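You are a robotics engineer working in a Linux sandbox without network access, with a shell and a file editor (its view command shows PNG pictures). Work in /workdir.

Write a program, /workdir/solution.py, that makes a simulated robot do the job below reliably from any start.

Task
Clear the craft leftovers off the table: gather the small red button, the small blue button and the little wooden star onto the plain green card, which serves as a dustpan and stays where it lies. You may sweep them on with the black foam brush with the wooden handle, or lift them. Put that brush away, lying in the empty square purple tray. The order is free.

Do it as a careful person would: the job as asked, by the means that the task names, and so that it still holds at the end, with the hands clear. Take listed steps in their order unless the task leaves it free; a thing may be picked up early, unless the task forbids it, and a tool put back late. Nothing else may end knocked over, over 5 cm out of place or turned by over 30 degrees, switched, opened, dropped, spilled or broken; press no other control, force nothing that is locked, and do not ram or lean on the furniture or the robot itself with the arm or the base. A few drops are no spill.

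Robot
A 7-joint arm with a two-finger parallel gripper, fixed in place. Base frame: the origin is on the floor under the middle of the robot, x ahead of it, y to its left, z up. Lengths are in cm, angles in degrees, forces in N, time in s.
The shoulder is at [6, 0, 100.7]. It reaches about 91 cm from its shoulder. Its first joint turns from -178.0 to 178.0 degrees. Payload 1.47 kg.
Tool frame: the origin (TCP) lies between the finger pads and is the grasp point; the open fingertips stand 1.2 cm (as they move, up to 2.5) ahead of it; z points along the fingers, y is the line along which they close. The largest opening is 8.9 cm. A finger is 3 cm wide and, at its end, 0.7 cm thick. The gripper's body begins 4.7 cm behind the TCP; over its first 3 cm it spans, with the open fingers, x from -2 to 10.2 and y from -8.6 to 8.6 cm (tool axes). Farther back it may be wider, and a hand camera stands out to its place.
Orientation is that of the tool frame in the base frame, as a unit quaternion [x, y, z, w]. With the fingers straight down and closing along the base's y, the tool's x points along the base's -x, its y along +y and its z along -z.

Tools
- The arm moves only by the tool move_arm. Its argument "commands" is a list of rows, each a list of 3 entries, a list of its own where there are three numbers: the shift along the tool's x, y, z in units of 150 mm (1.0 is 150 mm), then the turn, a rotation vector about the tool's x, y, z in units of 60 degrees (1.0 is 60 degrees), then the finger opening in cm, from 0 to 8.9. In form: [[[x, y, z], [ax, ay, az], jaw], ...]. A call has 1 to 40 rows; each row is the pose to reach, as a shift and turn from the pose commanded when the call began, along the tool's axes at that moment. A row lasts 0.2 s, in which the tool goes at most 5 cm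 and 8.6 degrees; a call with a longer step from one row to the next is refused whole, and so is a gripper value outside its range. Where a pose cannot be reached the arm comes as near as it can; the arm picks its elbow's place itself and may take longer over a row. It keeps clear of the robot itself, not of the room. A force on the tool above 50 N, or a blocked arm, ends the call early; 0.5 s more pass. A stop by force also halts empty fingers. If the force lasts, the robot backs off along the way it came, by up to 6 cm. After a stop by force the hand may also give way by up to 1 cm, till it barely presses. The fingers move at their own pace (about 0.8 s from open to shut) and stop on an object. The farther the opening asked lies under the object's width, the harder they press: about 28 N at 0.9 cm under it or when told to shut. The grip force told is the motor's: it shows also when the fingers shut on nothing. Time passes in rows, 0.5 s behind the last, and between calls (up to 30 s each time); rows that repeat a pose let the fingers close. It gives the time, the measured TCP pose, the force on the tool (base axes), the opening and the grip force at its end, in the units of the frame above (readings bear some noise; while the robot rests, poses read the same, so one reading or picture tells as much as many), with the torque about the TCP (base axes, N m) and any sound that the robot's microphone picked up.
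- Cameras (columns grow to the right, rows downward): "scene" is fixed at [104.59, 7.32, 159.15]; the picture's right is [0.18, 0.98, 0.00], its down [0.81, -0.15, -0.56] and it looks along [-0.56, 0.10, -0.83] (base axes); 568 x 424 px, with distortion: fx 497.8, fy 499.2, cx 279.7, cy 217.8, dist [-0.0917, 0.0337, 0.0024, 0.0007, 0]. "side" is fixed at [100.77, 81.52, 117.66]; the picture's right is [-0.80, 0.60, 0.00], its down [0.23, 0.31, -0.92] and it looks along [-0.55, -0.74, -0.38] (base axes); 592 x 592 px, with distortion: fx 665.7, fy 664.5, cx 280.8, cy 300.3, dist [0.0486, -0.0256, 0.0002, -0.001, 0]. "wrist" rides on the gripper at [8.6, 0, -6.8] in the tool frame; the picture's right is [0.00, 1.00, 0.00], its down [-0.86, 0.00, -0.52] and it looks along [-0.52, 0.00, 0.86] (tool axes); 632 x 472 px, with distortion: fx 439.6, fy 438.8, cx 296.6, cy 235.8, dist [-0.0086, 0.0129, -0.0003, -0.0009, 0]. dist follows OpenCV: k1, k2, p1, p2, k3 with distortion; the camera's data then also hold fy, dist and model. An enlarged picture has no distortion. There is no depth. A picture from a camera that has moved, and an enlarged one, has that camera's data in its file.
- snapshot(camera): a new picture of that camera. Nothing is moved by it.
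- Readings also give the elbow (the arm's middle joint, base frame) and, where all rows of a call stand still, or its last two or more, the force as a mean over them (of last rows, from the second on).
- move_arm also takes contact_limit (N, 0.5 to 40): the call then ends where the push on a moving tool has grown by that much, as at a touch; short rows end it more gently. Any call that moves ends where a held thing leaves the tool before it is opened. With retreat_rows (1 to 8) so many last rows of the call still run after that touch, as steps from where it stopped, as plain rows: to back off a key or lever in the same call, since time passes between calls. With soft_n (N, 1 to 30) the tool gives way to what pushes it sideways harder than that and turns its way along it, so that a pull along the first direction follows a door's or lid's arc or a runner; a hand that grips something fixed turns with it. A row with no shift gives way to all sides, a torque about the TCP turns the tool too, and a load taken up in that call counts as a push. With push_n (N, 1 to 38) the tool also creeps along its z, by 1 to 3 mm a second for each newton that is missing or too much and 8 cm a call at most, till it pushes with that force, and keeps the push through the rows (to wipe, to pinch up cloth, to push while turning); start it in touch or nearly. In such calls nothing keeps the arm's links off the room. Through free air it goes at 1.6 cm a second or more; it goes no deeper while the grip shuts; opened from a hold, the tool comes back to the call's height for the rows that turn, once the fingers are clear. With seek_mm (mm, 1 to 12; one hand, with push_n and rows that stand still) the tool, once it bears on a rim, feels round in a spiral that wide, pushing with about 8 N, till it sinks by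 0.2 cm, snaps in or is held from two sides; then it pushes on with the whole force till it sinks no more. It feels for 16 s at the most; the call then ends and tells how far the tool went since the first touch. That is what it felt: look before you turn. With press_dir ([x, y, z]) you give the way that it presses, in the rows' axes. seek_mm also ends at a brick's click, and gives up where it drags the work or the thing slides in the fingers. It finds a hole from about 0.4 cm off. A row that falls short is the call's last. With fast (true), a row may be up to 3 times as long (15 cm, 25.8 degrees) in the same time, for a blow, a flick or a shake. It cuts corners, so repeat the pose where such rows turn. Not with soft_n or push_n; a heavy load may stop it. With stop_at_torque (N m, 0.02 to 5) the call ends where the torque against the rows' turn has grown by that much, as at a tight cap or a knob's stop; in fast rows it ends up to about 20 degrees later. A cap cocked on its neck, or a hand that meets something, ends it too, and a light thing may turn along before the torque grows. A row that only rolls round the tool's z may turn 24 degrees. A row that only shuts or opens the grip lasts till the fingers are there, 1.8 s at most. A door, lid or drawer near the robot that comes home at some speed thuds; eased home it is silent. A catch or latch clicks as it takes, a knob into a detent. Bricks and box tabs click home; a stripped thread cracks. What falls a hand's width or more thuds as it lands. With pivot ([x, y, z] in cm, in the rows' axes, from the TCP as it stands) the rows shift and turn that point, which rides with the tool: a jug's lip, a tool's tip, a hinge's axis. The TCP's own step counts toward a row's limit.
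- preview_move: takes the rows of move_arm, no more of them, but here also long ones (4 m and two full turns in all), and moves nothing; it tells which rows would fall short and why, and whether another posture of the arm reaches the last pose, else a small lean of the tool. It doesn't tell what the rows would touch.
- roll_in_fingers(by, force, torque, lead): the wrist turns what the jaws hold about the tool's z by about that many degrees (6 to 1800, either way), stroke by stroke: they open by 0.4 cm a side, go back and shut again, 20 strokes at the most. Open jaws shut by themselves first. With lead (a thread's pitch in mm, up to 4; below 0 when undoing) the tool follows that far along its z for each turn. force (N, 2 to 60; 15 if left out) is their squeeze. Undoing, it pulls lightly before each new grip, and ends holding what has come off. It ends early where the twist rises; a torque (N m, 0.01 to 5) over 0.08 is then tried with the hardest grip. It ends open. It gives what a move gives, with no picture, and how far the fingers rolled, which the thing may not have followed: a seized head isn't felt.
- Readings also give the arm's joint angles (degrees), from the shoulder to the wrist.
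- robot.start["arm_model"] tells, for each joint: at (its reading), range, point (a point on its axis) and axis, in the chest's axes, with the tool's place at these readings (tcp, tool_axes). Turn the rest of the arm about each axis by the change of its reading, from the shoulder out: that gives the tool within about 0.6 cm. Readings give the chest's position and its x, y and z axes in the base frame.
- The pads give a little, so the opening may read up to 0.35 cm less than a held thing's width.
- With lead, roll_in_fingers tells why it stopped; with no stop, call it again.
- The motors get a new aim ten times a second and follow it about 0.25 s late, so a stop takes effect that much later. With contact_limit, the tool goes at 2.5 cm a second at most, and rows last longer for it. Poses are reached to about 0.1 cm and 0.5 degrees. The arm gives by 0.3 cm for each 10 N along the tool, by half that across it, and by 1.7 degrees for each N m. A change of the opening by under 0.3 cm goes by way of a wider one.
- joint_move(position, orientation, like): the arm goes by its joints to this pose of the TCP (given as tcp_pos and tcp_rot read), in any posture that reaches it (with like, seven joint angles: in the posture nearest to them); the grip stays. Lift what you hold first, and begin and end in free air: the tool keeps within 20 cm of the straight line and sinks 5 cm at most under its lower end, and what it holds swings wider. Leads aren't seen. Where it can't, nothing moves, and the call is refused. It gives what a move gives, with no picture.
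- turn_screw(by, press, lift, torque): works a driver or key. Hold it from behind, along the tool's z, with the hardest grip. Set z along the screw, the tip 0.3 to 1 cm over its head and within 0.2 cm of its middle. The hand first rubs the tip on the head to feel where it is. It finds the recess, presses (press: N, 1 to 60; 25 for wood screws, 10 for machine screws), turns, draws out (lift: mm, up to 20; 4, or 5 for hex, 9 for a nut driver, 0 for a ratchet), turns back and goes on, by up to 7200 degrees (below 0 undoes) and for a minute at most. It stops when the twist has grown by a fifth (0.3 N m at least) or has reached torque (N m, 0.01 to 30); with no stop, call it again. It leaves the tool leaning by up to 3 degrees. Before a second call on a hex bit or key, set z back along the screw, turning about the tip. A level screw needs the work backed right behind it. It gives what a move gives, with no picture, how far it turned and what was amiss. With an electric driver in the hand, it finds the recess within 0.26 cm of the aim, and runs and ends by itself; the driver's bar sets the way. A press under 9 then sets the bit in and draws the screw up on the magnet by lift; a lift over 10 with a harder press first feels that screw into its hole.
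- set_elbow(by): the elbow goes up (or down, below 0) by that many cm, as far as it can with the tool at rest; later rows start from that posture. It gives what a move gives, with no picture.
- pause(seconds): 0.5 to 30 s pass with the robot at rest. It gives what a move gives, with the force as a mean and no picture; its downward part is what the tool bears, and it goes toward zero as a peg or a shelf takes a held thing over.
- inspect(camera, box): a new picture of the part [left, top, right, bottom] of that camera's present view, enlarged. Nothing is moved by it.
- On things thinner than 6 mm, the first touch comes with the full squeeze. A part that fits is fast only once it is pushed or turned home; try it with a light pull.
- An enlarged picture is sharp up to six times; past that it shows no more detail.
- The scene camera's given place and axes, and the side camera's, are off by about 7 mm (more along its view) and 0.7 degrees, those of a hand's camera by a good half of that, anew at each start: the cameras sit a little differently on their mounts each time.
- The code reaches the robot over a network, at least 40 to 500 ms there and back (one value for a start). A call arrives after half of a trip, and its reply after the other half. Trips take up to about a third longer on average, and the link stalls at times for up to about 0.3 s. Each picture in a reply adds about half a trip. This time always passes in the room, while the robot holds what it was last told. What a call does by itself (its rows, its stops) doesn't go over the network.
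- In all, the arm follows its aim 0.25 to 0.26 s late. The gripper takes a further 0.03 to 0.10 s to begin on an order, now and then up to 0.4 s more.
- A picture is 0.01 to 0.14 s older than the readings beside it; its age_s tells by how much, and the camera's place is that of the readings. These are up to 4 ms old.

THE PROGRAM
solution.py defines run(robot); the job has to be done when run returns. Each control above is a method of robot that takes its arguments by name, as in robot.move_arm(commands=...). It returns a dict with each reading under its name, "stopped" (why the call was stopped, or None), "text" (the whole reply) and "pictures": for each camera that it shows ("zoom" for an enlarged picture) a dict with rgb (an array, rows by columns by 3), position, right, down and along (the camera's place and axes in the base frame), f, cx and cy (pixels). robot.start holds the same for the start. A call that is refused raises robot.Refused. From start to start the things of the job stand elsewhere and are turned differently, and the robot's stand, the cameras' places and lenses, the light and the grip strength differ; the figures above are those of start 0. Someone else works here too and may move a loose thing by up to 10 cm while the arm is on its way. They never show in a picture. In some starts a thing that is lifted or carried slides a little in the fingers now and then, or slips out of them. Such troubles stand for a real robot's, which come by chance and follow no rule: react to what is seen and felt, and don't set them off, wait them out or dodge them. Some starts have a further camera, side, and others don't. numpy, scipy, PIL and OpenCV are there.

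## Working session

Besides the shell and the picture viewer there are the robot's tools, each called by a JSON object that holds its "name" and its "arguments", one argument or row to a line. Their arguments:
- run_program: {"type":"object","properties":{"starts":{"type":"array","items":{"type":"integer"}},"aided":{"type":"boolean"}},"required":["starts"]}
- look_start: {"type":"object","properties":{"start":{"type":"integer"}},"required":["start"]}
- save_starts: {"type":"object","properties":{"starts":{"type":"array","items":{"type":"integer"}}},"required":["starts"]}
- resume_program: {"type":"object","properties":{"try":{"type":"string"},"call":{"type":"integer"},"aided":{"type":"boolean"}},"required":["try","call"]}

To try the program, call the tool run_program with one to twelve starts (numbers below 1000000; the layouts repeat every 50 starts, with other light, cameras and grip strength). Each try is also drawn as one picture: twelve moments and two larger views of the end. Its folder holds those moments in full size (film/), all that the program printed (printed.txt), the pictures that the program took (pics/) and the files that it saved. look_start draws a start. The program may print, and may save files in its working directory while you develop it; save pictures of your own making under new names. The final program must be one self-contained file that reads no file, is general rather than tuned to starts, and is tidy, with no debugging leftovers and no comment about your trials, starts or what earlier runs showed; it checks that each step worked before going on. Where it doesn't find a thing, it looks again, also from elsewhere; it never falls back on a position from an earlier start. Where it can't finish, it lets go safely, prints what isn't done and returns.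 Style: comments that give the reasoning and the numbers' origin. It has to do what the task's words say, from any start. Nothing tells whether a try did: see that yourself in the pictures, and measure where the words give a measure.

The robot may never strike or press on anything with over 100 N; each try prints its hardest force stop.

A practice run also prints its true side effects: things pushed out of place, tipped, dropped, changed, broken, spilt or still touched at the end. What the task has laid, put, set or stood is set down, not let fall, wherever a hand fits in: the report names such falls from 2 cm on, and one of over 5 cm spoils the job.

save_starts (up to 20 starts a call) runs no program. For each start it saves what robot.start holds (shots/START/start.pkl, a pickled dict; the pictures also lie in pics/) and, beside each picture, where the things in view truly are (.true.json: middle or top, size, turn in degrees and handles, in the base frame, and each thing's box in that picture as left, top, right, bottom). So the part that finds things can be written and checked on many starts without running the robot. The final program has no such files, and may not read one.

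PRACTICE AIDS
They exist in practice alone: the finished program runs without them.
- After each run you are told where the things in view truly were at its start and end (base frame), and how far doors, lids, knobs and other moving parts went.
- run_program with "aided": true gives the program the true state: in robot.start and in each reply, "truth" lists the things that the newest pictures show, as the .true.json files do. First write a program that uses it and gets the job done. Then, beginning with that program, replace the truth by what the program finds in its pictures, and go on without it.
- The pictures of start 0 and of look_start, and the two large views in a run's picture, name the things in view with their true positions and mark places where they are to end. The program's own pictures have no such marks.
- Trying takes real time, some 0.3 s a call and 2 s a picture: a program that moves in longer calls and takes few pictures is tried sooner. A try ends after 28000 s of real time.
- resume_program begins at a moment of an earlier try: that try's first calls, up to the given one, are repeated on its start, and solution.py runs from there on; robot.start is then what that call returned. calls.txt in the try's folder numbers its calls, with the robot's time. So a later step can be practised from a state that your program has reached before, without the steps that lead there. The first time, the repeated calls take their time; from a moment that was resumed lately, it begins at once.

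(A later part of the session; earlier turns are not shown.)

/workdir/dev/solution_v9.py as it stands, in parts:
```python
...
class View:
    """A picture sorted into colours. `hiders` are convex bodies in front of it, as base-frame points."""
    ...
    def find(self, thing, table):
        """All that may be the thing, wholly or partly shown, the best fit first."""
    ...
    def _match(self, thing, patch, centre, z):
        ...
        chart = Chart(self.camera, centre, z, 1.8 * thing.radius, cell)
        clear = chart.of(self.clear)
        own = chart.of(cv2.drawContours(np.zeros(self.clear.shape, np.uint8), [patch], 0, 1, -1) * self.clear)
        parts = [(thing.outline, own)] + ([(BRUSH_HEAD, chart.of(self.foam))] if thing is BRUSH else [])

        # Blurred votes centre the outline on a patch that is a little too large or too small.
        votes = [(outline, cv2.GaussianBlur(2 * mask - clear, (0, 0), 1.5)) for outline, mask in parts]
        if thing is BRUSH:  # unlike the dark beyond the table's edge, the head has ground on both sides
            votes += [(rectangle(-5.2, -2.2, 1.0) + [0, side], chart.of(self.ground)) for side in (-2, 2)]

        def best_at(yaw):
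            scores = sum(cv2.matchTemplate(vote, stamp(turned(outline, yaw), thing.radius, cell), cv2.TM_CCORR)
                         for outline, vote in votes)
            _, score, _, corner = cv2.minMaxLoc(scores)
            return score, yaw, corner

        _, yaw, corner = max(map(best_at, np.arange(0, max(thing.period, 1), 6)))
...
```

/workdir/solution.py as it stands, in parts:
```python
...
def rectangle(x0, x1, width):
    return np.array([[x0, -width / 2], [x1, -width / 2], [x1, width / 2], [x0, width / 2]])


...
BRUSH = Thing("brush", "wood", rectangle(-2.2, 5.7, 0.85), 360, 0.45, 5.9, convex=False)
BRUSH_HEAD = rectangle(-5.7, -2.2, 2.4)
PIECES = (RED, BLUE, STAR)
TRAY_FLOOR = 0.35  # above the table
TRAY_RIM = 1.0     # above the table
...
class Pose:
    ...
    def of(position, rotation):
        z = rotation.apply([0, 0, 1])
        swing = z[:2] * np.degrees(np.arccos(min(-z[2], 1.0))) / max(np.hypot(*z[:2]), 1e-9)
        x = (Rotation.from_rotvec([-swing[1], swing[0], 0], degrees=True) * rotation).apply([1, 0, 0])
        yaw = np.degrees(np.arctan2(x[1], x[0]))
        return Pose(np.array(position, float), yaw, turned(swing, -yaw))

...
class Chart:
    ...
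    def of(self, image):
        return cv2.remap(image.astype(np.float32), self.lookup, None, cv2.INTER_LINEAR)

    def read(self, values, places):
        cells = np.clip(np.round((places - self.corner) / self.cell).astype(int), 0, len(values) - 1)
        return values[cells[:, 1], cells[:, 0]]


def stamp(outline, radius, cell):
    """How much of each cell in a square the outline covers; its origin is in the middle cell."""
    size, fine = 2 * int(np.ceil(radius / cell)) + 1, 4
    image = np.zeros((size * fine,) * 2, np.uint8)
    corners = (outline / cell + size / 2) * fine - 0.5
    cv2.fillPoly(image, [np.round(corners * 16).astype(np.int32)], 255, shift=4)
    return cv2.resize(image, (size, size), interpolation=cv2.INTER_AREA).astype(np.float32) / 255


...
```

```bash
cd /workdir && sed -n 420,900p dev/solution_v9.py
```

```text
    """The level at which neighbouring views show the same detail in the same places."""
    details = [cv2.GaussianBlur(v.light, (0, 0), 3) - cv2.GaussianBlur(v.light, (0, 0), 12) for v in views]

    def agreement(z):
        charts = [Chart(v.camera, (60, 0), z, 45, 0.6) for v in views]
        laid = [(c.of(d), c.of(v.clear) > 0.99) for c, d, v in zip(charts, details, views)]
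        pairs = [(a[in_a & in_b], b[in_a & in_b]) for (a, in_a), (b, in_b) in zip(laid, laid[1:])]
        a, b = (np.concatenate(side) for side in zip(*pairs))
        return a @ b / max(np.linalg.norm(a) * np.linalg.norm(b), 1e-9)

    return float(max(np.arange(60, 90, 0.5), key=agreement))  # any table that the arm can work on


def table_edge(views, mount, z, on_table):
    """The table's near edge, as its inward normal and its distance from the origin.

    It is the longest straight step from dark to bright that lies short of the places `on_table`.
    """
    places, steps = [], []
    for view in views:
        chart = Chart(Camera(view.picture, mount), (45, 0), z, 60, 0.25)
        step = np.gradient(chart.of(view.light), axis=1)
        rising = (step > 0.03) & (cv2.erode(chart.of(view.clear), np.ones((5, 5))) > 0.99)
        places.append(chart.places[rising])
        steps.append(step[rising])
    places, steps = np.vstack(places), np.concatenate(steps)

    def best_at(angle):
        limit = (on_table @ unit(angle)).min()
        votes, bins = np.histogram(places @ unit(angle), 160, (limit - 40, limit), weights=steps)
        votes = np.convolve(votes, [1, 2, 1], "same")
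        return votes.max(), angle, bins[votes.argmax()] + 0.125

    _, angle, distance = max(map(best_at, np.arange(-30, 30.1, 0.25)))
    return unit(angle), distance


def measure_mount(views, card, z):
    """The mount correction with which all views show the card's edge as one and the same rectangle.

    Also gives the typical misfit, which is large if the card was moved between the views.
    """
    edges = []
    for view in views:
        outlines = cv2.findContours(view.masks[CARD.colour].astype(np.uint8), cv2.RETR_EXTERNAL,
                                    cv2.CHAIN_APPROX_NONE)[0]
        edge = max(outlines, key=cv2.contourArea).reshape(-1, 2)[::3]
        free = cv2.erode(view.clear.astype(np.uint8), np.ones((9, 9)), borderValue=0)
        edges.append(edge[free[edge[:, 1], edge[:, 0]] > 0])

    def misfit(p):
        mount, xy, yaw, half = p[:6], p[6:8], p[8], p[9:]
        points = np.vstack([Camera(v.picture, mount).on_plane(e, z) for v, e in zip(views, edges)])
        off_edge = (np.abs(turned(points - xy, -yaw)) - half).max(1)
        # The mount is said to be off by about 0.4 cm and 0.4 degrees; edges are good to 0.05 cm.
        return np.concatenate([off_edge / 0.05, mount / 0.4])

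    result = least_squares(misfit, [0] * 6 + [*card.xy, card.yaw, *CARD.outline.max(0)], loss="soft_l1")
    return result.x[:6], 0.05 * np.percentile(np.abs(result.fun[:-6]), 85)


# --------------------------------------------------------------------------------------- the job

# Two rounds of survey poses as (x, y, z, yaw, lean). A lean of 31 points the camera straight
# down; from there it covers 65 cm across, so neighbouring views overlap and glare differs.
SURVEYS = [[Pose(np.array([x, y, z], float), yaw, np.array([lean, 0.0])) for x, y, z, yaw, lean in poses]
           for poses in ([(54, 0, 112, 0, 31), (54, -30, 112, 0, 31), (54, 30, 112, 0, 31)],
                         [(48, 40, 106, 40, 34), (60, 14, 106, 0, 26), (60, -14, 106, 0, 26),
                          (48, -40, 106, -40, 34)])]
# Heights of the fingertips above the table. Things are carried as low as can be: a piece that
# slips from under its own radius lands flat, and neither turns over nor rolls away.
SKIM_HEIGHT = 0.8   # clears the pieces and flat sheets, which are 0.4 thick
CARRY_HEIGHT = 2.1  # clears the tray and the brush, 1.3 together
CLEAR_HEIGHT = 3.5  # for the empty hand
HOVER_HEIGHT = 4.5  # from here a thing under the fingers is in the middle of the picture
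WIDE_HEIGHT = 24.0  # shows 10 cm to all sides, as far as a thing may have been moved
LOOK_HEIGHT = {RED: 7, BLUE: 7, STAR: 7, CARD: 9, BRUSH: 12, TRAY: 17}  # the whole thing and its surroundings
TOUCH = 3.0  # force of a light touch, well above the readings' noise of 0.5
# The opening asked lies this far under the width, for about 11 N (28 N at 0.9). That is plenty for
# a few grams, and a hard pinch at the very tips could shoot a slipping thing away like soap.
SQUEEZE = 0.35
LEAST_GRIP = 2.0
SLIDE = 2.5  # beside a thing an open finger needs 1.3, and as much again is to spare
STAGE = 4.0  # of a carry between two looks; under the 5 cm by which nothing may be shoved
ROUNDS = 8


@dataclass(frozen=True)
class Grip:
    thing: Thing
    point: np.ndarray      # its middle, in the tool frame
    underside: np.ndarray  # the outline that it lay on, in the tool frame
    twist: float           # its yaw off the hand's
    source: Pose           # where the hand took it

    def heights(self, pose):
        return pose.to_base(self.underside)[:, 2]


def place_for(thing):
    return TRAY if thing is BRUSH else CARD


def width_of(thing):
    """Between the pads: the brush's handle, a button, or the star from one point to two."""
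    return {BRUSH: 0.85, STAR: 2.26}.get(thing, 2.2)


def opening_for(thing):
    """To come down with: 0.55 a side is twice what the camera and the arm are off together."""
    return width_of(thing) + 1.1


class Job:
    def __init__(self, robot):
        self.robot = robot
        self.arm = Arm(robot)
        self.mount = np.zeros(6)
        self.table = None  # its height
        self.edge = None
        self.seen = {}    # thing: its latest sighting
        self.grip = None
        self.failed = {thing: [] for thing in (BRUSH, *PIECES)}  # hand yaws of grasps that missed
        self.doubts = set()
        self.left = [BRUSH, *PIECES]  # the brush goes first: that makes room round the pieces
        self.finished = False

    # ---- moving

    def holds(self):
        # Empty fingers close on to the asked opening, where they stand without any force.
        return self.grip is not None and self.arm.reading["gripper_force"] > LEAST_GRIP

    def end_grip(self):
        """The thing has left the hand: under the hand is the first place to look for it."""
        thing, xy = self.grip.thing, self.arm.measured.to_base(self.grip.point)[:2]
        self.seen[thing] = replace(self.seen[thing], xy=xy, fit=0.0)
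        self.grip = None

    def check_hold(self):
        if self.grip and not self.holds():
            dbg("slip", self.arm.reading["text"].replace("\n", "; "))  # DBG
            self.end_grip()
            raise Setback("it slipped out of the fingers")

    def go(self, pose, **options):
        stopped = self.arm.move(pose, **options)
        self.check_hold()
        if stopped:
            raise Setback(f"the arm was stopped ({stopped})")

    def height(self):
        return self.arm.measured.lowest(self.arm.gap) - self.table

    def at_height(self, pose, height):
        """The pose with the lowest point of the fingers, and of what they hold, this high above the table."""
        lowest = min([pose.lowest(self.arm.gap), *(self.grip.heights(pose) if self.grip else [])])
        return pose.shifted([0, 0, self.table + height - lowest])

    def rise(self):
        if self.height() < CLEAR_HEIGHT - 0.5:
            self.go(self.at_height(self.arm.pose, CLEAR_HEIGHT), step=1.0)

    def travel(self, pose, jaw):
        self.rise()
        self.go(pose, jaw=jaw)

    def carry(self, goal):
        """Takes the held thing above `goal`. A straight way between places on the table stays over it."""
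        way = np.linspace(self.arm.pose.position[:2], goal.position[:2], 50)
        # The fingers stand out by 2.4 round a piece, and the brush's head by 0.8 beside its handle.
        barred = any(self.seen[thing].margin(thing, way).max() > -4 for thing in (TRAY, BRUSH) if thing in self.seen)
        height = CARRY_HEIGHT if barred or self.grip.thing is BRUSH else SKIM_HEIGHT
        lifted = self.at_height(self.arm.pose, height)
        if abs(lifted.position[2] - self.arm.pose.position[2]) > 0.2:
            self.go(lifted, step=0.5)
        self.go(self.at_height(goal, height), step=3.0)

    def feel_down(self, level, force=TOUCH, beyond=0.7):
        """Lowers the fingertips till they, or what they hold, touch. Tells how far above `level`."""
        goal = self.arm.pose.shifted([0, 0, level - beyond - self.height()])
        self.arm.move(goal, step=0.12, contact_limit=force)
        return self.height() - level

    def level_at(self, places):
        """Height above the table of the highest ground at a place, or within a ring of places."""
        depth = self.seen[TRAY].margin(TRAY, places) if TRAY in self.seen else -1.0
        if np.max(depth) < 0:
            return 0.0
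        return TRAY_FLOOR if np.min(depth) > TRAY_WALL else TRAY_RIM

    def ground_for(self, thing):
        """Height of what the thing is believed to lie on."""
        loose = thing in self.seen and thing not in (CARD, TRAY)
        return self.table + (self.level_at(self.seen[thing].xy) if loose else 0.0)

    # ---- looking

    def look(self):
        picture = self.robot.snapshot(camera="wrist")["pictures"]["wrist"]
        inner, tip = self.arm.gap / 2, fingertip(self.arm.gap)
        # Each finger is a thin end, a thicker shank and a knuckle: (width, from how far behind the tip).
        bodies = [grid([-1.6, 1.6], side * (inner + np.array([-0.1, width])), [tip - back, tip - 6.5])
                  for side in (-1, 1) for width, back in ((0.8, -0.1), (1.4, 1.5), (2.9, 3.6))]
        dbg("look", self.arm.reading["clock"], self.arm.reading["tcp_pos"], self.arm.reading["tcp_rot"], self.arm.gap, self.grip and self.grip.thing.name, self.arm.reading["joint angles"])  # DBG
        return View(picture, self.mount, [self.arm.measured.to_base(body) for body in bodies])

    def look_at(self, xy, height, twist=0):
        """Takes a picture with `xy` in the middle of the part that the open fingers leave free."""
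        sight = np.array([-0.42, 0, 1])  # that part spans slopes of 0.05 to 0.77 off the tool's z

        def pose_for(lean):
            pose = Pose.over(xy, self.table + height, outward(xy) + twist, lean, CAMERA_IN_TOOL, WIDE_OPEN)
            ray = pose.rotation.apply(sight)
            return pose.shifted([*(ray[:2] / ray[2] * (pose.to_base(CAMERA_IN_TOOL)[2] - self.table)), 0])

        for _ in range(10):
            pose = leaning_to_reach(pose_for, (0, 0), -twist)
            if pose:
                self.travel(pose, WIDE_OPEN)
                return self.look()
            xy = xy - 2 * unit(outward(xy))  # too far to be in the middle, but it can still be in view
        raise Setback("the place to look from is out of reach")

    def recognise(self, view, thing):
        """Notes the thing if this close view shows it beyond doubt."""
        # The tray may reach out of a close view, but its square is fixed by less than all of it.
        enough = 0.6 if thing is TRAY else 0.85
        sure = [s for s in view.find(thing, self.ground_for(thing))
                if s.shown > enough and s.fit > (0.75 if thing.convex else 0.65)]
        if not sure: dbg("not recognised", thing.name, view.find(thing, self.table))  # DBG
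        if sure:
            self.seen[thing] = sure[0]
        return bool(sure)

    def survey(self, poses):
        views = []
        for pose in poses:
            self.go(pose, jaw=WIDE_OPEN)
            views.append(self.look())
        return views

    def guesses(self, views, thing):
        """Where these views from afar suggest the thing to be, the likeliest first."""
        found = [s for view in views for s in view.find(thing, self.table) if s.shown > 0.75 or thing not in PIECES]
        distinct = []
        for sighting in sorted(found, key=lambda s: -s.fit * min(s.shown + 0.2, 1)):
            if all(np.linalg.norm(sighting.xy - other.xy) > 2 for other in distinct):
                distinct.append(sighting)
        return distinct[:3]

    def leads(self, thing):
        """Places to look for the thing: where it was last, then what ever wider views suggest."""
        last = self.seen.get(thing)
        if last:
            yield last
        yield from self.guesses([View(self.robot.snapshot(camera="scene")["pictures"]["scene"])], thing)[:1]
        if last:
            yield from self.guesses([self.look_at(last.xy, WIDE_HEIGHT)], thing)
        for poses in SURVEYS:
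            self.rise()
            yield from self.guesses(self.survey(poses), thing)

    def locate(self, thing):
        """Finds the thing afresh, and gives the close view that shows it."""
        for lead in self.leads(thing):
            for twist in (0, 30):  # a second look, from another side, gets past glare
                view = self.look_at(lead.xy, LOOK_HEIGHT[thing], twist)
                if self.recognise(view, thing):
                    return view
                glimpses = self.guesses([view], thing)
                if not glimpses:
                    break
                lead = glimpses[0]
        self.seen.pop(thing, None)
        raise Setback(f"the {thing.name} was not found")

    # ---- getting ready

    def get_bearings(self):
        views = self.survey(SURVEYS[0])
        self.table = table_height(views)
        for thing in (CARD, TRAY, BRUSH, *PIECES):
            for sighting in self.guesses(views, thing)[:1]:
                self.seen[thing] = sighting
        dbg("bearings", self.table, {t.name: s for t, s in self.seen.items()})  # DBG
        self.feel_table()
        self.calibrate()
        self.edge = table_edge(views, self.mount, self.table, np.array([s.xy for s in self.seen.values()]))
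        dbg("edge", self.edge)  # DBG

    def feel_table(self):
        """Pictures give the height to about 1 cm; a 0.4 cm thin piece needs it ten times as well."""
        self.locate(CARD)  # a spot that is known to be flat and bare, and thin as paper
        xy, gap = self.seen[CARD].xy, 2.2
        pose = leaning_to_reach(lambda lean: Pose.over(xy, self.table + 2.5, outward(xy), lean, [0, 0, 2.5], gap),
                                (0, 0), 0)
        if pose is None:
            raise Setback("the card is out of reach")
        self.travel(pose, gap)
        above = np.inf
        for _ in range(4):  # a real surface stops the hand twice at the same height
            before, above = above, self.feel_down(0, beyond=2.5)
            if self.arm.reading["stopped"] and abs(above - before) < 0.1:
                self.table += above
                dbg("table", self.table)  # DBG
                return
            self.go(self.arm.pose.shifted([0, 0, 0.4]))
        raise Setback("the table was not felt where the pictures show it")

    def calibrate(self):
        """The mount's error of 0.4 cm would land a finger on a piece; it shows when the hand turns."""
        for _ in range(3):
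            views = [self.locate(CARD)]
            card = self.seen[CARD]
            views += [self.look_at(card.xy, height, twist) for height, twist in ((7, -80), (18, 0), (7, 80))]
            if all(self.recognise(view, CARD) for view in views):
                mount, misfit = measure_mount(views, card, self.table)
                dbg("mount", mount, misfit)  # DBG
                if misfit < 0.08:
                    self.mount = mount
                    return
        print("The camera's mount could not be measured; going on with it as given.")

    # ---- room for the fingers

    def free_room(self, view, xy, without):
        """A function that tells how far places round `xy` are from other things and the table's edge."""
        chart = Chart(view.camera, xy, self.table + 0.2, 9, 0.1)
        taken = chart.of(view.clear & ~view.ground) > 0.5
        taken = cv2.morphologyEx(taken.astype(np.uint8), cv2.MORPH_OPEN, np.ones((3, 3))) > 0  # wood grain
        # The thing itself is no obstacle; seen aslant, it covers up to its own height more to a side.
        local = turned(chart.places - self.seen[without].xy, -self.seen[without].yaw)
        if without is BRUSH:
            taken &= (np.abs(local[..., 1]) > np.where(local[..., 0] < -1.3, 2.1, 1.1)) | (np.abs(local[..., 0]) > 6.6)
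        else:
            taken &= np.linalg.norm(local, axis=-1) > without.radius + 0.4
        inward, distance = self.edge
        taken |= chart.places @ inward < distance  # the card may hang over the edge, and tip under a load
        if TRAY in self.seen:  # its wall has the colour of its floor
            depth = self.seen[TRAY].margin(TRAY, chart.places)
            taken |= (depth > 0) & (depth < TRAY_WALL)
        room = chart.cell * cv2.distanceTransform((~taken).astype(np.uint8), cv2.DIST_L2, 5)
        return lambda places: chart.read(room, places)

    @staticmethod
    def clearance(pose, thing, room):
        """The room at each point that the fingertips pass as they open or shut round the thing."""
        return room(pose.to_base(finger_ends(opening_for(thing), width_of(thing)))[:, :2])

    def merit(self, pose, thing, room):
        """Room for the fingers counts up to 0.7 cm; then an upright hand and an easy wrist."""
        clearance = self.clearance(pose, thing, room)
        return (min(clearance.min(), 0.7) - (clearance == 0).mean() - 0.02 * np.linalg.norm(pose.lean)
                - 0.001 * abs(pose.yaw - outward(pose.position)))

    # ---- picking up

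    def piece_grasps(self, piece):
        """Pinches round the piece. Both tips must reach the table, so the hand leans along them only."""
        sighting, opening = self.seen[piece], opening_for(piece)
        ahead, level = outward(sighting.xy), self.table + self.level_at(sighting.xy)

        def pinch(yaw, offset):
            def pose_for(lean):
                # Leaning, the pads come down to the piece only near their low corner. It is held where
                # their edge has risen by 0.08, and no nearer to the corner than the hand's scatter.
                from_corner = np.clip(0.08 / np.tan(np.radians(max(lean[0], 0.1))), 0.25, FINGER_WIDTH / 2)
                point = [from_corner - FINGER_WIDTH / 2, 0, fingertip(opening)]
                return Pose.over(sighting.xy + offset * unit(yaw), level, yaw, lean, point, opening)
            return leaning_to_reach(pose_for, (0, 0), 0, HOVER_HEIGHT)

        for yaw in ahead + np.arange(-MAX_TWIST, MAX_TWIST + 1, 5):
            pose = pinch(yaw, 0.0)
            if pose and piece is STAR and pose.lean[0] < 8:
                # One point on one pad and two on the other: the star cannot turn.
                pose = pinch(yaw + wrapped(sighting.yaw + 90 - yaw, 36), 0.0)
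            elif pose and piece is STAR:
                # A corner takes one point only: go across two, 0.39 off the middle, towards the third.
                yaw += wrapped(sighting.yaw - yaw, 36)
                pose = pinch(yaw, 0.39 if abs(wrapped(sighting.yaw - yaw, 72)) < 18 else -0.39)
            if pose:
                yield pose

    def brush_grasps(self):
        """Pinches across the handle, from beside the head, where it balances, to the handle's middle."""
        brush, opening = self.seen[BRUSH], opening_for(BRUSH)
        ahead, level = outward(brush.xy), self.table + self.level_at(brush.xy)
        yaw = ahead + wrapped(brush.yaw - ahead, 180)
        for along in (0.5, 1.0, 1.5, 2.0):
            xy = brush.to_base([along, 0])
            pose = leaning_to_reach(
                lambda lean: Pose.over(xy, level, yaw, lean, [0, 0, fingertip(opening) - 0.3], opening),
                (0, 0), ahead - yaw, HOVER_HEIGHT)
            if pose:
                yield pose

    def grasps(self, thing):
        return list(self.brush_grasps() if thing is BRUSH else self.piece_grasps(thing))

    def best_grasp(self, thing, view):
        room, poses = self.free_room(view, self.seen[thing].xy, without=thing), self.grasps(thing)
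        if not poses:
            raise Setback("it lies out of reach")
        # Other things being equal: near the thing's middle, and not from a side that has failed.
        return max(poses, key=lambda pose: self.merit(pose, thing, room)
                   - 0.01 * np.linalg.norm(pose.position[:2] - self.seen[thing].xy)
                   - sum(0.4 for yaw in self.failed[thing] if abs(wrapped(pose.yaw - yaw, 180)) < 25))

    def slide_free(self, thing, view):
        """Slides a thing into the open if it lies so close beside another that no finger fits in.

        The shut fingertips fit on a piece, or on the brush's head, and hold it better than the table.
        """
        sighting = self.seen[thing]
        room = self.free_room(view, sighting.xy, without=thing)
        top = sighting.to_base(BRUSH_HEAD.mean(0)) if thing is BRUSH else sighting.xy
        poses = [leaning_to_reach(lambda lean: Pose.over(top, self.table, outward(top) + twist, lean,
                                                         [0, 0, fingertip(0)], 0), (0, 0), -twist, HOVER_HEIGHT)
                 for twist in range(-90, 90, 10)]
        # The fingers come down up to 0.3 off. The card or the tray under it would be dragged along.
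        if (any(self.clearance(pose, thing, room).min() > 0.3 for pose in self.grasps(thing)) or not any(poses)
                or any(self.seen[place].margin(place, top) > 0 for place in (CARD, TRAY) if place in self.seen)):
            return view
        pose = max(filter(None, poses), key=lambda p: room(p.to_base(finger_ends(0))[:, :2]).min())
        outline = sighting.to_base(footprint(thing))
        way = max((SLIDE * unit(angle) for angle in range(0, 360, 15)), key=lambda way: sum(
            room(outline + share * way).min() + room(top[None] + share * way)[0] for share in (0.25, 0.5, 0.75, 1)))
        self.travel(pose.shifted([0, 0, HOVER_HEIGHT]), 0.0)
        self.go(pose.shifted([0, 0, 2.0]), rest=2)
        above = self.feel_down(2 * thing.level, beyond=0.35)
        dbg("slide", way, above, self.arm.reading["contact_force"])  # DBG
        if abs(above) < 0.25:  # it lies flat on the table, and the fingers are on it
            self.go(self.arm.pose.shifted([0, 0, -0.15]))  # by the arm's give, about 4 N
            self.go(self.arm.pose.shifted([*way, 0]), step=0.4)
            dbg("slid", self.arm.reading["contact_force"])  # DBG
            self.failed[thing].clear()
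        return self.locate(thing)

    def hover(self, thing, view):
        """Brings the open fingers above the thing, as a last look from there shows it."""
        for _ in range(4):
            planned, grasp = self.seen[thing], self.best_grasp(thing, view)
            self.travel(grasp.shifted([0, 0, HOVER_HEIGHT]), opening_for(thing))
            view = self.look()
            in_view = self.recognise(view, thing)
            if not in_view:
                view = self.locate(thing)
            shift, turn = self.seen[thing].xy - planned.xy, self.seen[thing].yaw - planned.yaw
            dbg("hover", thing.name, self.seen[thing], shift, grasp)  # DBG
            if np.linalg.norm(shift) < 0.6 and (not thing.period or abs(wrapped(turn, thing.period)) < 8):
                grasp = grasp.shifted([*shift, 0])
                if not in_view:  # the hand went off to look from elsewhere
                    self.travel(grasp.shifted([0, 0, HOVER_HEIGHT]), opening_for(thing))
                return grasp
        raise Setback("it was never in the same place twice")

    def pick_up(self, thing, view):
        grasp = self.hover(thing, view)
        sighting = self.seen[thing]
        level = self.level_at(grasp.to_base(finger_ends(opening_for(thing)))[:, :2])
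        self.go(self.at_height(grasp, level + 1.3), step=2.0)
        # What lies across the tray's wall is taken at the rim; any lower, the wall would be pinched too.
        beyond = 0.0 if level == TRAY_RIM else 0.7
        above = self.feel_down(level, beyond=beyond)
        if above > 0.22:
            above = self.feel_down(level, beyond=beyond)
        dbg("touch", level, above, self.arm.measured.position - grasp.position)  # DBG
        # In the fingers' shadow a thing may be hard to make out; then the shut fingers will tell.
        if self.recognise(self.look(), thing) and np.linalg.norm(self.seen[thing].xy - sighting.xy) > 0.7:
            raise Setback("it is no longer between the fingers")
        # Stopping high means a finger stands on something. If it does so from two sides already,
        # that something is what the thing lies on.
        if above > 0.22 and len(self.failed[thing]) < 2:
            self.failed[thing].append(grasp.yaw)
            raise Setback(f"a finger stopped {above:.1f} cm above the ground")
        # The tips stay on the ground as they shut: any higher, they could ride up a piece's rim.
        self.go(self.arm.pose, jaw=width_of(thing) - SQUEEZE, rest=3)
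        dbg("shut", self.arm.gap, self.arm.reading["gripper_force"], self.height())  # DBG
        gap, force = self.arm.gap, self.arm.reading["gripper_force"]
        if force < LEAST_GRIP or gap > width_of(thing) + 0.25:
```

```bash
cd /workdir && sed -n 900,1090p dev/solution_v9.py; cat dev/t_time.py; cat dev/inject_straddle.py; ls runs | tail -30
```

```text
        if force < LEAST_GRIP or gap > width_of(thing) + 0.25:
            self.failed[thing].append(grasp.yaw)
            self.go(self.arm.pose, jaw=opening_for(thing), rest=2)
            raise Setback(f"the fingers shut to {gap:.1f} cm with {force:.0f} N, and so not on it")
        hand = self.arm.measured
        point = hand.to_tool([*sighting.xy, self.table + level + thing.level]) * [1, 0, 1]  # the jaws centre it
        underside = hand.to_tool([[*xy, self.table + min(self.level_at(xy), level)]
                                  for xy in sighting.to_base(footprint(thing))])
        self.grip = Grip(thing, point, underside, sighting.yaw - hand.yaw, self.arm.pose)

    # ---- setting down

    def holding_over(self, xy, yaw):
        """The held thing on the ground at `xy`, leaning as it was picked up if the reach allows."""
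        level = self.table + self.level_at(xy)
        return leaning_to_reach(lambda lean: Pose.over(xy, level, yaw, lean, self.grip.point, self.arm.gap),
                                self.arm.pose.lean, outward(xy) - yaw, CLEAR_HEIGHT)

    def card_landings(self, room):
        """Ways to lay the held piece on a spot that also leaves room for those still to come."""
        card = self.seen[CARD]
        spots = card.to_base(grid(np.linspace(-3, 3, 9), np.linspace(-1.8, 1.8, 7)))
        # Slack is counted up to 0.65: what is left to the card's edge, or beyond a finger's room.
        # The fingers fit in where a piece's middle is 1.45 from another's rim, or 2.7 from its middle.
        slack = np.minimum(card.margin(CARD, spots) - STAR.radius, room(spots) - 1.45)
        to_come = 1 + sum(1 for piece in PIECES if piece is not self.grip.thing and not self.in_place(piece))
        choices = np.array(list(combinations(range(len(spots)), to_come)))
        least = np.minimum(slack[choices].min(1), 0.65)
        for a, b in combinations(choices.T, 2):
            least = np.minimum(least, np.linalg.norm(spots[a] - spots[b], axis=1) - 2.7)
        off_middle = np.linalg.norm(spots[choices] - card.xy, axis=2).sum(1)
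        xy = spots[choices[np.argmax(least - 0.01 * off_middle), 0]]
        return [self.holding_over(xy, outward(xy) + twist) for twist in range(-MAX_TWIST, MAX_TWIST + 1, 10)]

    def tray_landings(self):
        """Ways to lay the brush on a diagonal; 0.4 towards its narrow end leaves 2 cm at both ends."""
        tray, landings = self.seen[TRAY], []
        ahead = outward(tray.xy)
        for diagonal in tray.yaw + np.arange(45, 360, 90):
            twist = wrapped(diagonal - self.grip.twist - ahead)
            if abs(twist) < MAX_TWIST:
                landings.append(self.holding_over(tray.xy + 0.4 * unit(diagonal), ahead + twist))
        return landings

    def doubt(self, what):
        """Gives up for this turn. Pictures can mislead, so the same doubt is not heeded twice."""
        if (self.grip.thing, what) not in self.doubts:
            self.doubts.add((self.grip.thing, what))
            raise Setback(what)

    def handle_ends(self):
        """The picture rows in which the held brush's handle begins and ends."""
        view = self.look()
        middle = int(view.camera.pixels(self.arm.measured.to_base([self.grip.point]))[0, 0])
        wood = (view.masks["wood"] | view.shaded_wood)[:, middle - 8:middle + 8].mean(1) > 0.5
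        dbg("ends", wood.argmax(), len(wood) - wood[::-1].argmax())  # DBG
        return np.array([wood.argmax(), wood[::-1].argmax()])

    def carry_brush(self, goal):
        """Goes in stages: tipped in the fingers, the brush hangs low and would shove the light tray."""
        start, ends = self.arm.pose, self.handle_ends()
        way = np.linalg.norm(goal.position - start.position) + BRUSH.radius * np.radians(abs(goal.yaw - start.yaw))
        for share in np.linspace(0, 1, int(way / STAGE) + 2)[1:]:
            self.carry(start.towards(goal, share))
            # Tipped by 10 degrees it reaches the rim; that moves the handle's ends by 10 rows or more.
            if np.abs(self.handle_ends() - ends).max() > 7:
                self.doubt("it has shifted in the fingers")

    def set_down(self, view):
        """Lays the held thing in its place, which `view` showed just before it was picked up."""
        thing, hand = self.grip.thing, self.arm.pose
        target = place_for(thing)
        room = self.free_room(view, self.seen[target].xy, without=thing)
        landings = [pose for pose in (self.tray_landings() if thing is BRUSH else self.card_landings(room)) if pose]
        if not landings:
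            raise Setback(f"the {target.name} is out of reach")
        # Best with room for the fingers, the thing as level as it lay, and the least turning.
        pose = max(landings, key=lambda p: (0 if thing is BRUSH else self.merit(p, thing, room))
                   - 1.3 * np.ptp(self.grip.heights(p)) - 0.002 * abs(p.yaw - hand.yaw))
        dbg("land", self.seen[target], pose.to_base(self.grip.point), pose)  # DBG
        if thing is BRUSH:
            self.carry_brush(pose)
        else:
            self.carry(pose)
        # From this low only a part of the place is in view, but enough to tell that it has gone.
        agreement = self.look().agreement(target, self.seen[target], self.table)
        dbg("agreement", agreement, self.height())  # DBG
        if agreement < 0.7:
            self.doubt(f"the {target.name} is no longer where it was")
        self.release()

    def release(self):
        """Lowers what is held till it rests, and only then opens, just enough to come away."""
        thing = self.grip.thing
        level = self.level_at(self.arm.pose.to_base(self.grip.point)[:2])
        # A thing that has tipped in the fingers touches early; a firmer push lays it level.
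        if self.feel_down(level) > 0.25 and self.holds():
            self.feel_down(level, force=7.0)
        dbg("release", self.height() - level, self.arm.gap, self.arm.reading["gripper_force"])  # DBG
        self.end_grip()
        self.arm.move(self.arm.pose.shifted([0, 0, 0.1]))  # tips off the ground: opening must not drag it
        self.arm.move(self.arm.pose, jaw=width_of(thing) + 0.9, rest=2)
        self.rise()

    # ---- checking

    def in_place(self, thing):
        """By the latest sightings: wholly inside the tray's wall, or wholly on the card and on no other piece."""
        seen, place = {t: sighting for t, sighting in self.seen.items() if sighting.fit}, place_for(thing)
        if thing not in seen or place not in seen:
            return False
        gaps = [np.linalg.norm(seen[thing].xy - seen[other].xy) - thing.radius - other.radius
                for other in PIECES if place is CARD and other in seen and other is not thing]
        margin = seen[place].margin(place, seen[thing].to_base(footprint(thing))).min()
        # Sightings are good to 0.15. In the tray, that lets pass a brush that lies against the wall.
        return margin > 0.15 and min(gaps, default=0) > -0.15

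    def confirm(self, things):
        """Looks at the card or the tray again, and tells which of its things are not in place."""
        view = self.locate(place_for(things[0]))
        found = [thing for thing in things
                 if self.recognise(view, thing) or self.attempt(thing.name, self.locate, thing)]
        for thing in things: dbg("confirm", thing.name, self.seen.get(thing), self.in_place(thing))  # DBG
        return [thing for thing in things if not (thing in found and self.in_place(thing))]

    # ---- the whole job

    def put_away(self, thing):
        place_view = self.locate(place_for(thing))  # now, as a full hand stays too low to see all of it
        view = self.locate(thing)
        if not self.in_place(thing):
            if self.failed[thing]:
                view = self.slide_free(thing, view)
            self.pick_up(thing, view)
            self.set_down(place_view)
        if self.confirm([thing]):
            raise Setback("it does not lie where it should")

    def last_check(self):
        """What was done early may have been moved since."""
        self.left = self.confirm([BRUSH]) + self.confirm(PIECES)
        self.finished = not self.left

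    def free_hand(self):
        """Puts whatever is still held back where it was taken, and lifts the hand clear."""
        try:
            if self.holds():
                with suppress(Setback):  # with the way barred, it is set down on the spot
                    self.carry(self.grip.source)
            if self.holds():
                self.release()
            self.grip = None
            if self.table is not None:
                with suppress(Setback):  # a slipping thing that only now lets go ends the call early
                    self.rise()
                self.rise()
        except (Setback, self.robot.Refused) as setback:
            print(f"The hand could not be lifted: {setback}.")

    def attempt(self, subject, step, *arguments):
        """Runs a step and tells whether it worked. If not, the hand is left empty and clear."""
        try:
            step(*arguments)
            return True
        except (Setback, self.robot.Refused) as setback:
            print(f"Setback ({subject}): {setback}.")
            self.free_hand()
            return False

    def work(self):
        self.attempt("unfolding", self.arm.unfold, SURVEYS[0][0])
        if not any(self.attempt("getting ready", self.get_bearings) for _ in range(3)):
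            return
        for _ in range(ROUNDS):
            self.left = [thing for thing in self.left if not self.attempt(thing.name, self.put_away, thing)]
            if not self.left:
                self.attempt("last check", self.last_check)
            if self.finished:
                return


def run(robot):
    job = Job(robot)
    job.work()
    if job.finished:
        print("Done: both buttons and the star lie on the card, and the brush lies in the tray.")
    else:
        print("Not done:", ", ".join(thing.name for thing in job.left) or "the last check")
import sys,glob,json,cv2,numpy as np,time
sys.path.insert(0,'dev')
import solution_v8 as A, solution_v9 as B
def load(f):
    p=json.load(open(f[:-4]+'.json')); p={k:(np.array(v) if isinstance(v,list) else v) for k,v in p.items()}
    p['rgb']=cv2.imread(f)[:,:,::-1].copy(); return p
for f in sorted(glob.glob('runs/026_start101/pics/*wrist.png'))[-6:]+sorted(glob.glob('runs/026_start101/pics/*wrist.png'))[1:4]:
    p=load(f)
    for M in (A,B):
        t=time.time(); v=M.View(p); t1=time.time(); r=v.find(M.BRUSH,76.0)
        print(f[-14:],round(t1-t,2),round(time.time()-t1,2),[(s.xy.round(2),s.yaw,round(s.fit,2)) for s in r], flush=True)


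# ---- staging (development only): let the brush go just above the tray's wall, then fetch it
def run(robot):
    job = Job(robot)
    job.arm.unfold(SURVEYS[0][0])
    job.get_bearings()
    rng = np.random.default_rng(int(abs(robot.start["tcp_pos"][0]) * 1000 + abs(robot.start["tcp_pos"][1]) * 77))
    for case in range(4):
        job.locate(TRAY)
        out, slant = rng.uniform(-2.5, 2.5), rng.choice([0, 15, 30, 45, 70, 90]) * rng.choice([-1, 1]) + rng.choice([0, 180])
        for _ in range(3):
            try:
                job.pick_up(BRUSH, job.locate(BRUSH))
                tray = job.seen[TRAY]
                normal = max(tray.yaw + np.arange(0, 360, 90), key=lambda a: unit(a)[1])
                xy = tray.xy + (6.1 + out) * unit(normal)
                yaw = outward(xy) + wrapped(normal + 90 + slant - job.grip.twist - outward(xy))
                if abs(yaw - outward(xy)) > 100:
                    yaw = outward(xy) + wrapped(yaw - outward(xy), 180)
                pose = leaning_to_reach(lambda lean: Pose.over(xy, job.table, yaw, lean, job.grip.point, job.arm.gap), (0, 0), outward(xy) - yaw, 2)
                job.carry(pose); job.go(job.arm.pose.shifted([0, 0, -0.5])); job.end_grip(); job.go(job.arm.pose, jaw=2.5, rest=3); job.rise()
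                break
            except Setback as e:
                print("  staging setback", e); job.free_hand()
        print("case", case, "out", round(out, 1), "slant", slant); dbg("CASE", case, out, slant)
        job.failed[BRUSH] = []
        for k in range(6):
            if job.attempt("brush", job.put_away, BRUSH):
                print("fetched in turn", k + 1); break
        job.failed[BRUSH] = []
019_start212
019_start7
019_start8
020_start2
020_start211
021_start0
021_start102
021_start104
021_start111
022_start101
022_start105
022_start106
022_start109
022_start113
022_start116
023_start105
024_start105
024_start106
024_start2
024_start211
024_start3
024_start7
025_start105
025_start211
025_start7
026_start101
026_start106
026_start109
026_start113
026_start116
```

```bash
cd /workdir && cat > dev/t_prof.py <<'EOF'
import sys,glob,json,cv2,numpy as np,time,cProfile,pstats
sys.path.insert(0,'dev')
import solution_v9 as B
def load(f):
    p=json.load(open(f[:-4]+'.json')); p={k:(np.array(v) if isinstance(v,list) else v) for k,v in p.items()}
    p['rgb']=cv2.imread(f)[:,:,::-1].copy(); return p
fs=sorted(glob.glob('runs/026_start101/pics/*wrist.png'))[-6:]
vs=[B.View(load(f)) for f in fs]
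pr=cProfile.Profile(); pr.enable()
for v in vs: v.find(B.BRUSH,76.0)
pr.disable(); pstats.Stats(pr).sort_stats('tottime').print_stats(8)
EOF
ps aux | grep python | head; python3 dev/t_prof.py
```

```text
agent     3366  0.0  0.0   4320  2636 ?        S    19:18   0:00 grep python
         79602 function calls in 28.034 seconds

   Ordered by: internal time
   List reduced from 98 to 8 due to restriction <8>

   ncalls  tottime  percall  cumtime  percall filename:lineno(function)
     4004   26.292    0.007   26.292    0.007 {matchTemplate}
     4030    0.531    0.000    0.531    0.000 {resize}
     4030    0.199    0.000    1.036    0.000 /workdir/dev/solution_v9.py:317(stamp)
     4030    0.159    0.000    0.322    0.000 /workdir/dev/solution_v9.py:34(turned)
     1001    0.126    0.000   27.830    0.028 {built-in method builtins.sum}
     4030    0.121    0.000    0.141    0.000 /workdir/dev/solution_v9.py:30(unit)
     8196    0.081    0.000    0.081    0.000 {method 'astype' of 'numpy.ndarray' objects}
     4069    0.079    0.000    0.079    0.000 {built-in method numpy.zeros}
```

```bash
cd /workdir && cp dev/solution_v9.py dev/solution_v10.py && python3 - <<'EOF'
p='dev/solution_v10.py'
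s=open(p).read()
s=s.replace('''BRUSH_HEAD = rectangle(-5.7, -2.2, 2.4)
''','''BRUSH_HEAD = rectangle(-5.7, -2.2, 2.4)
BESIDE_HEAD = np.array([rectangle(-5.2, -2.2, 1.0) + [0, side] for side in (-2, 2)])
''')
s=s.replace('''    """How much of each cell in a square the outline covers; its origin is in the middle cell."""''',
'''    """How much of each cell in a square the outline (or several) covers; its origin is in the middle cell."""''')
s=s.replace('''    corners = (outline / cell + size / 2) * fine - 0.5
    cv2.fillPoly(image, [np.round(corners * 16).astype(np.int32)], 255, shift=4)''','''    corners = (outline.reshape(-1, *outline.shape[-2:]) / cell + size / 2) * fine - 0.5
    cv2.fillPoly(image, list(np.round(corners * 16).astype(np.int32)), 255, shift=4)''')
s=s.replace('''            votes += [(rectangle(-5.2, -2.2, 1.0) + [0, side], chart.of(self.ground)) for side in (-2, 2)]''',
'''            votes.append((BESIDE_HEAD, chart.of(self.ground)))''')
open(p,'w').write(s)
EOF
sed -i 's/solution_v8 as A, solution_v9 as B/solution_v9 as A, solution_v10 as B/' dev/t_time.py && timeout 400 python3 dev/t_time.py; cat dev/solution_v10.py dev/inject_straddle.py > solution.py
```

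```text
/338_wrist.png 0.1 2.16 [(array([49.32,  0.83]), 181.5, 0.86)]
/338_wrist.png 0.69 1.57 [(array([49.32,  0.83]), 181.5, 0.86)]
/341_wrist.png 0.15 2.09 [(array([49.12,  0.81]), 182.0, 0.82)]
/341_wrist.png 0.11 1.56 [(array([49.12,  0.81]), 182.0, 0.82)]
/344_wrist.png 0.06 15.71 [(array([49.55,  1.15]), 181.0, 0.8)]
/344_wrist.png 0.06 11.73 [(array([49.55,  1.15]), 181.0, 0.8)]
/346_wrist.png 0.06 4.3 [(array([49.42,  0.87]), 182.0, 0.89)]
/346_wrist.png 0.06 3.57 [(array([49.42,  0.87]), 182.0, 0.89)]
/348_wrist.png 0.05 2.5 [(array([49.33,  0.86]), 181.5, 0.85)]
/348_wrist.png 0.06 1.65 [(array([49.33,  0.86]), 181.5, 0.85)]
/351_wrist.png 0.06 2.2 [(array([49.1 ,  0.87]), 182.5, 0.8)]
/351_wrist.png 0.06 1.63 [(array([49.1 ,  0.87]), 182.5, 0.8)]
/003_wrist.png 0.06 4.43 [(array([ 55.27, -26.93]), 137.0, 0.84)]
/003_wrist.png 0.07 3.56 [(array([ 55.27, -26.93]), 137.0, 0.84)]
/006_wrist.png 0.07 2.3 [(array([ 55.19, -26.97]), 136.0, 0.88)]
/006_wrist.png 0.06 1.61 [(array([ 55.19, -26.97]), 136.0, 0.88)]
/008_wrist.png 0.06 0.0 []
/008_wrist.png 0.06 0.0 []
```

{"name": "run_program", "arguments": {
  "starts": [101,104,111]
}}

```text
start 101: the program ran to its end; ended at 365 s after 189 calls; force stops 0; side effects: none; picture: runs/027_start101/film.png
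truly, at the start (base frame, cm): button middle [68.9, 40.5, 76.2], turned -98.0 degrees; card blank middle [54.0, 18.7, 76.0], turned 59.0 degrees; button middle [67.3, -9.7, 76.2], turned -100.0 degrees; wooden star middle [68.5, 6.3, 76.2], turned -30.0 degrees; foam paste brush middle [55.5, -27.6, 76.4], turned 136.0 degrees; die tray middle [49.4, -7.5, 76.5], turned -2.0 degrees
truly, at the end (base frame, cm): button middle [68.9, 40.5, 76.2], turned -98.0 degrees; card blank middle [54.0, 18.7, 76.0], turned 59.0 degrees; button middle [67.3, -9.7, 76.2], turned -100.0 degrees; wooden star middle [68.5, 6.3, 76.2], turned -30.0 degrees; foam paste brush middle [49.2, -7.0, 76.8], turned 135.0 degrees; die tray middle [49.5, -7.1, 76.5], turned -2.0 degrees; cutting plate middle [79.5, 3.1, 76.1], turned -85.0 degrees; frosted plastic shim middle [81.5, -18.5, 76.0], turned -97.0 degrees; magnetic sheet middle [86.7, 12.0, 76.3], turned -93.0 degrees; cutting plate middle [86.7, 12.0, 76.1], turned -93.0 degrees
truly, parts that move: torn end flap turns from 75 (shut) to 0 (open) degrees: -0 at the start, -0 to -0 on the way, -0 at the end; calendar door turns from 0 (shut) to 115 (open) degrees: 7 at the start, 7 to 7 on the way, 7 at the end; folder flap turns from 0 (shut) to 165 (open) degrees: -0.2 at the start, -0.2 to -0.2 on the way, -0.2 at the end
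case 0 out 2.4 slant 195
fetched in turn 1
case 1 out 1.9 slant 45
fetched in turn 1
case 2 out 1.8 slant 180
fetched in turn 1
case 3 out -1.6 slant -45
fetched in turn 1

start 104: the program ran to its end; ended at 405 s after 207 calls; force stops 0; side effects: none; picture: runs/027_start104/film.png
truly, at the start (base frame, cm): button middle [54.8, 30.3, 76.2], turned -71.0 degrees; card blank middle [60.6, 15.7, 76.0], turned -30.0 degrees; button middle [53.4, 12.4, 76.2], turned -143.0 degrees; wooden star middle [58.6, 47.5, 76.2], turned 64.0 degrees; foam paste brush middle [57.7, 3.4, 76.4], turned 9.0 degrees; die tray middle [57.0, -39.1, 76.5], turned 149.0 degrees; cutting plate middle [79.5, 8.1, 76.1], turned -85.0 degrees
truly, at the end (base frame, cm): button middle [54.8, 30.3, 76.2], turned -71.0 degrees; card blank middle [60.6, 15.7, 76.0], turned -30.0 degrees; button middle [53.4, 12.4, 76.2], turned -143.0 degrees; wooden star middle [58.6, 47.5, 76.2], turned 64.0 degrees; foam paste brush middle [57.2, -39.0, 76.8], turned 105.0 degrees; die tray middle [57.3, -39.3, 76.5], turned 149.0 degrees; card blank middle [77.5, -39.5, 76.0], turned -86.0 degrees; card blank middle [77.0, -48.0, 76.0], turned -93.0 degrees; card blank middle [91.0, -42.0, 76.0], turned -96.0 degrees; frosted plastic shim middle [81.5, -13.5, 76.0], turned -97.0 degrees; punch lever middle [95.0, -54.8, 80.9], turned to -0.0 degrees (shut 0.0, open 14.0); folder flap middle [95.0, -30.5, 76.2], turned to -0.2 degrees (shut 0.0, open 165.0); embossing folder middle [95.0, -30.5, 76.1], turned -85.0 degrees; lever punch middle [96.0, -55.0, 77.8], turned -102.0 degrees
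truly, parts that move: torn end flap turns from 75 (shut) to 0 (open) degrees: -0 at the start, -0 to -0 on the way, -0 at the end; calendar door turns from 0 (shut) to 115 (open) degrees: -0 at the start, -0 to -0 on the way, -0 at the end; calendar door turns from 0 (shut) to 115 (open) degrees: 7 at the start, 7 to 7 on the way, 7 at the end; calendar door turns from 0 (shut) to 115 (open) degrees: -0 at the start, -0 to -0 on the way, -0 at the end; punch lever turns from 0 (shut) to 14 (open) degrees: -0 at the start, -0 to -0 on the way, -0 at the end; folder flap turns from 0 (shut) to 165 (open) degrees: -0.2 at the start, -0.2 to -0.2 on the way, -0.2 at the end; calendar door turns from 0 (shut) to 115 (open) degrees: -0 at the start, -0 to -0 on the way, -0 at the end; calendar door turns from 0 (shut) to 115 (open) degrees: 3 at the start, 3 to 3 on the way, 3 at the end
case 0 out -0.2 slant 110
Setback (brush): it has shifted in the fingers.
fetched in turn 2
case 1 out 0.0 slant 180
Setback (brush): it slipped out of the fingers.
fetched in turn 2
case 2 out -0.7 slant 270
fetched in turn 1
case 3 out -1.3 slant -45
fetched in turn 1

start 111: the program ran to its end; ended at 324 s after 184 calls; force stops 0; side effects: none; picture: runs/027_start111/film.png
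truly, at the start (base frame, cm): button middle [64.9, 11.3, 76.2], turned 62.0 degrees; card blank middle [57.4, 17.7, 76.0], turned -52.0 degrees; button middle [65.3, 8.0, 76.2], turned -103.0 degrees; wooden star middle [70.5, 43.8, 76.2], turned 95.0 degrees; foam paste brush middle [74.1, -14.2, 76.4], turned 80.0 degrees; die tray middle [61.9, -30.5, 76.5], turned 63.0 degrees
truly, at the end (base frame, cm): button middle [64.9, 11.3, 76.2], turned 62.0 degrees; card blank middle [57.5, 17.7, 76.0], turned -52.0 degrees; button middle [65.3, 8.0, 76.2], turned -103.0 degrees; wooden star middle [70.5, 43.8, 76.2], turned 95.0 degrees; foam paste brush middle [61.9, -30.5, 76.8], turned -161.0 degrees; die tray middle [62.1, -30.6, 76.5], turned 63.0 degrees; card blank middle [82.5, -44.5, 76.0], turned -86.0 degrees; frosted plastic shim middle [86.5, -18.5, 76.0], turned -97.0 degrees; card blank middle [82.0, -53.0, 76.0], turned -93.0 degrees; card blank middle [96.0, -47.0, 76.0], turned -96.0 degrees; folder flap middle [100.0, -35.5, 76.2], turned to -0.2 degrees (shut 0.0, open 165.0); embossing folder middle [100.0, -35.5, 76.1], turned -85.0 degrees; cutting plate middle [84.5, 3.1, 76.1], turned -85.0 degrees
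truly, parts that move: torn end flap turns from 75 (shut) to 0 (open) degrees: -0 at the start, -0 to -0 on the way, -0 at the end; calendar door turns from 0 (shut) to 115 (open) degrees: 7 at the start, -0 to 7 on the way, -0 at the end; folder flap turns from 0 (shut) to 165 (open) degrees: -0.2 at the start, -0.2 to -0.2 on the way, -0.2 at the end; reverse button slides from 0 (shut) to 2 (open) mm: -0 at the start, -0 to -0 on the way, -0 at the end
case 0 out 0.2 slant 150
fetched in turn 1
case 1 out 1.5 slant 90
fetched in turn 1
case 2 out 0.3 slant -70
fetched in turn 1
case 3 out -2.4 slant 70
fetched in turn 1
```

```bash
cd /workdir && ls runs/027_start111 runs/021_start111; grep -rl "calendar" runs/*/ --include=*.txt | head; grep -h -o '"name": "[^"]*calendar[^"]*"[^}]*' shots/11/pics/*scene*.true.json 2>/dev/null | head; ls shots | head -30
```

```text
runs/021_start111:
calls.txt
dbg.txt
film
film.png
pics
printed.txt
solution.py

runs/027_start111:
calls.txt
dbg.txt
film
film.png
pics
printed.txt
solution.py
0
1
10
100
101
102
103
104
105
106
107
108
109
11
110
111
112
113
114
115
116
117
118
119
12
13
14
15
16
17
```

View /workdir/runs/027_start111/film.png

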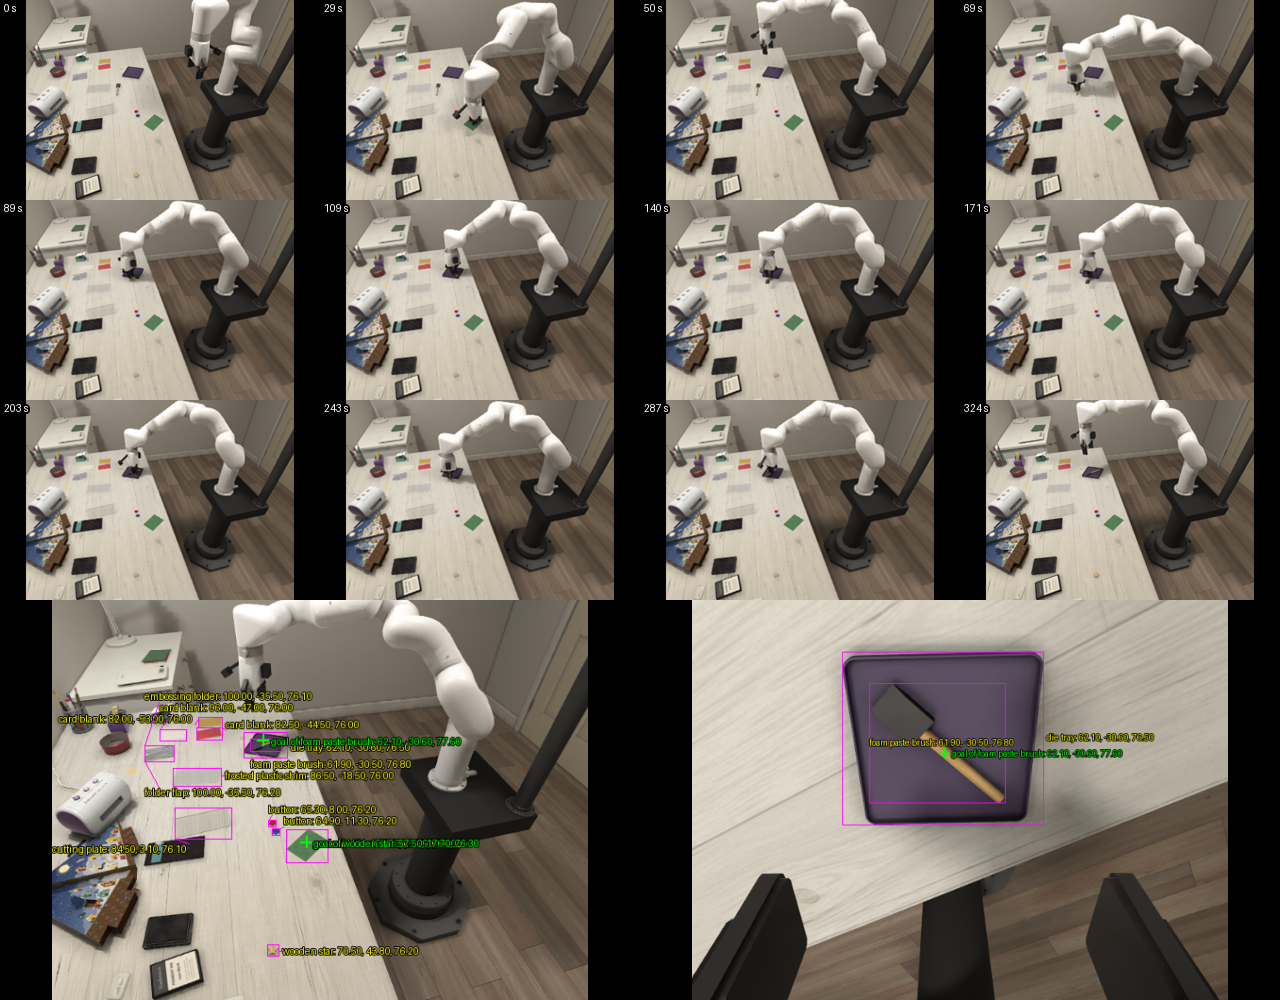

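```bash
cd /workdir && cp dev/solution_v10.py solution.py
```

```text
(no output)
```

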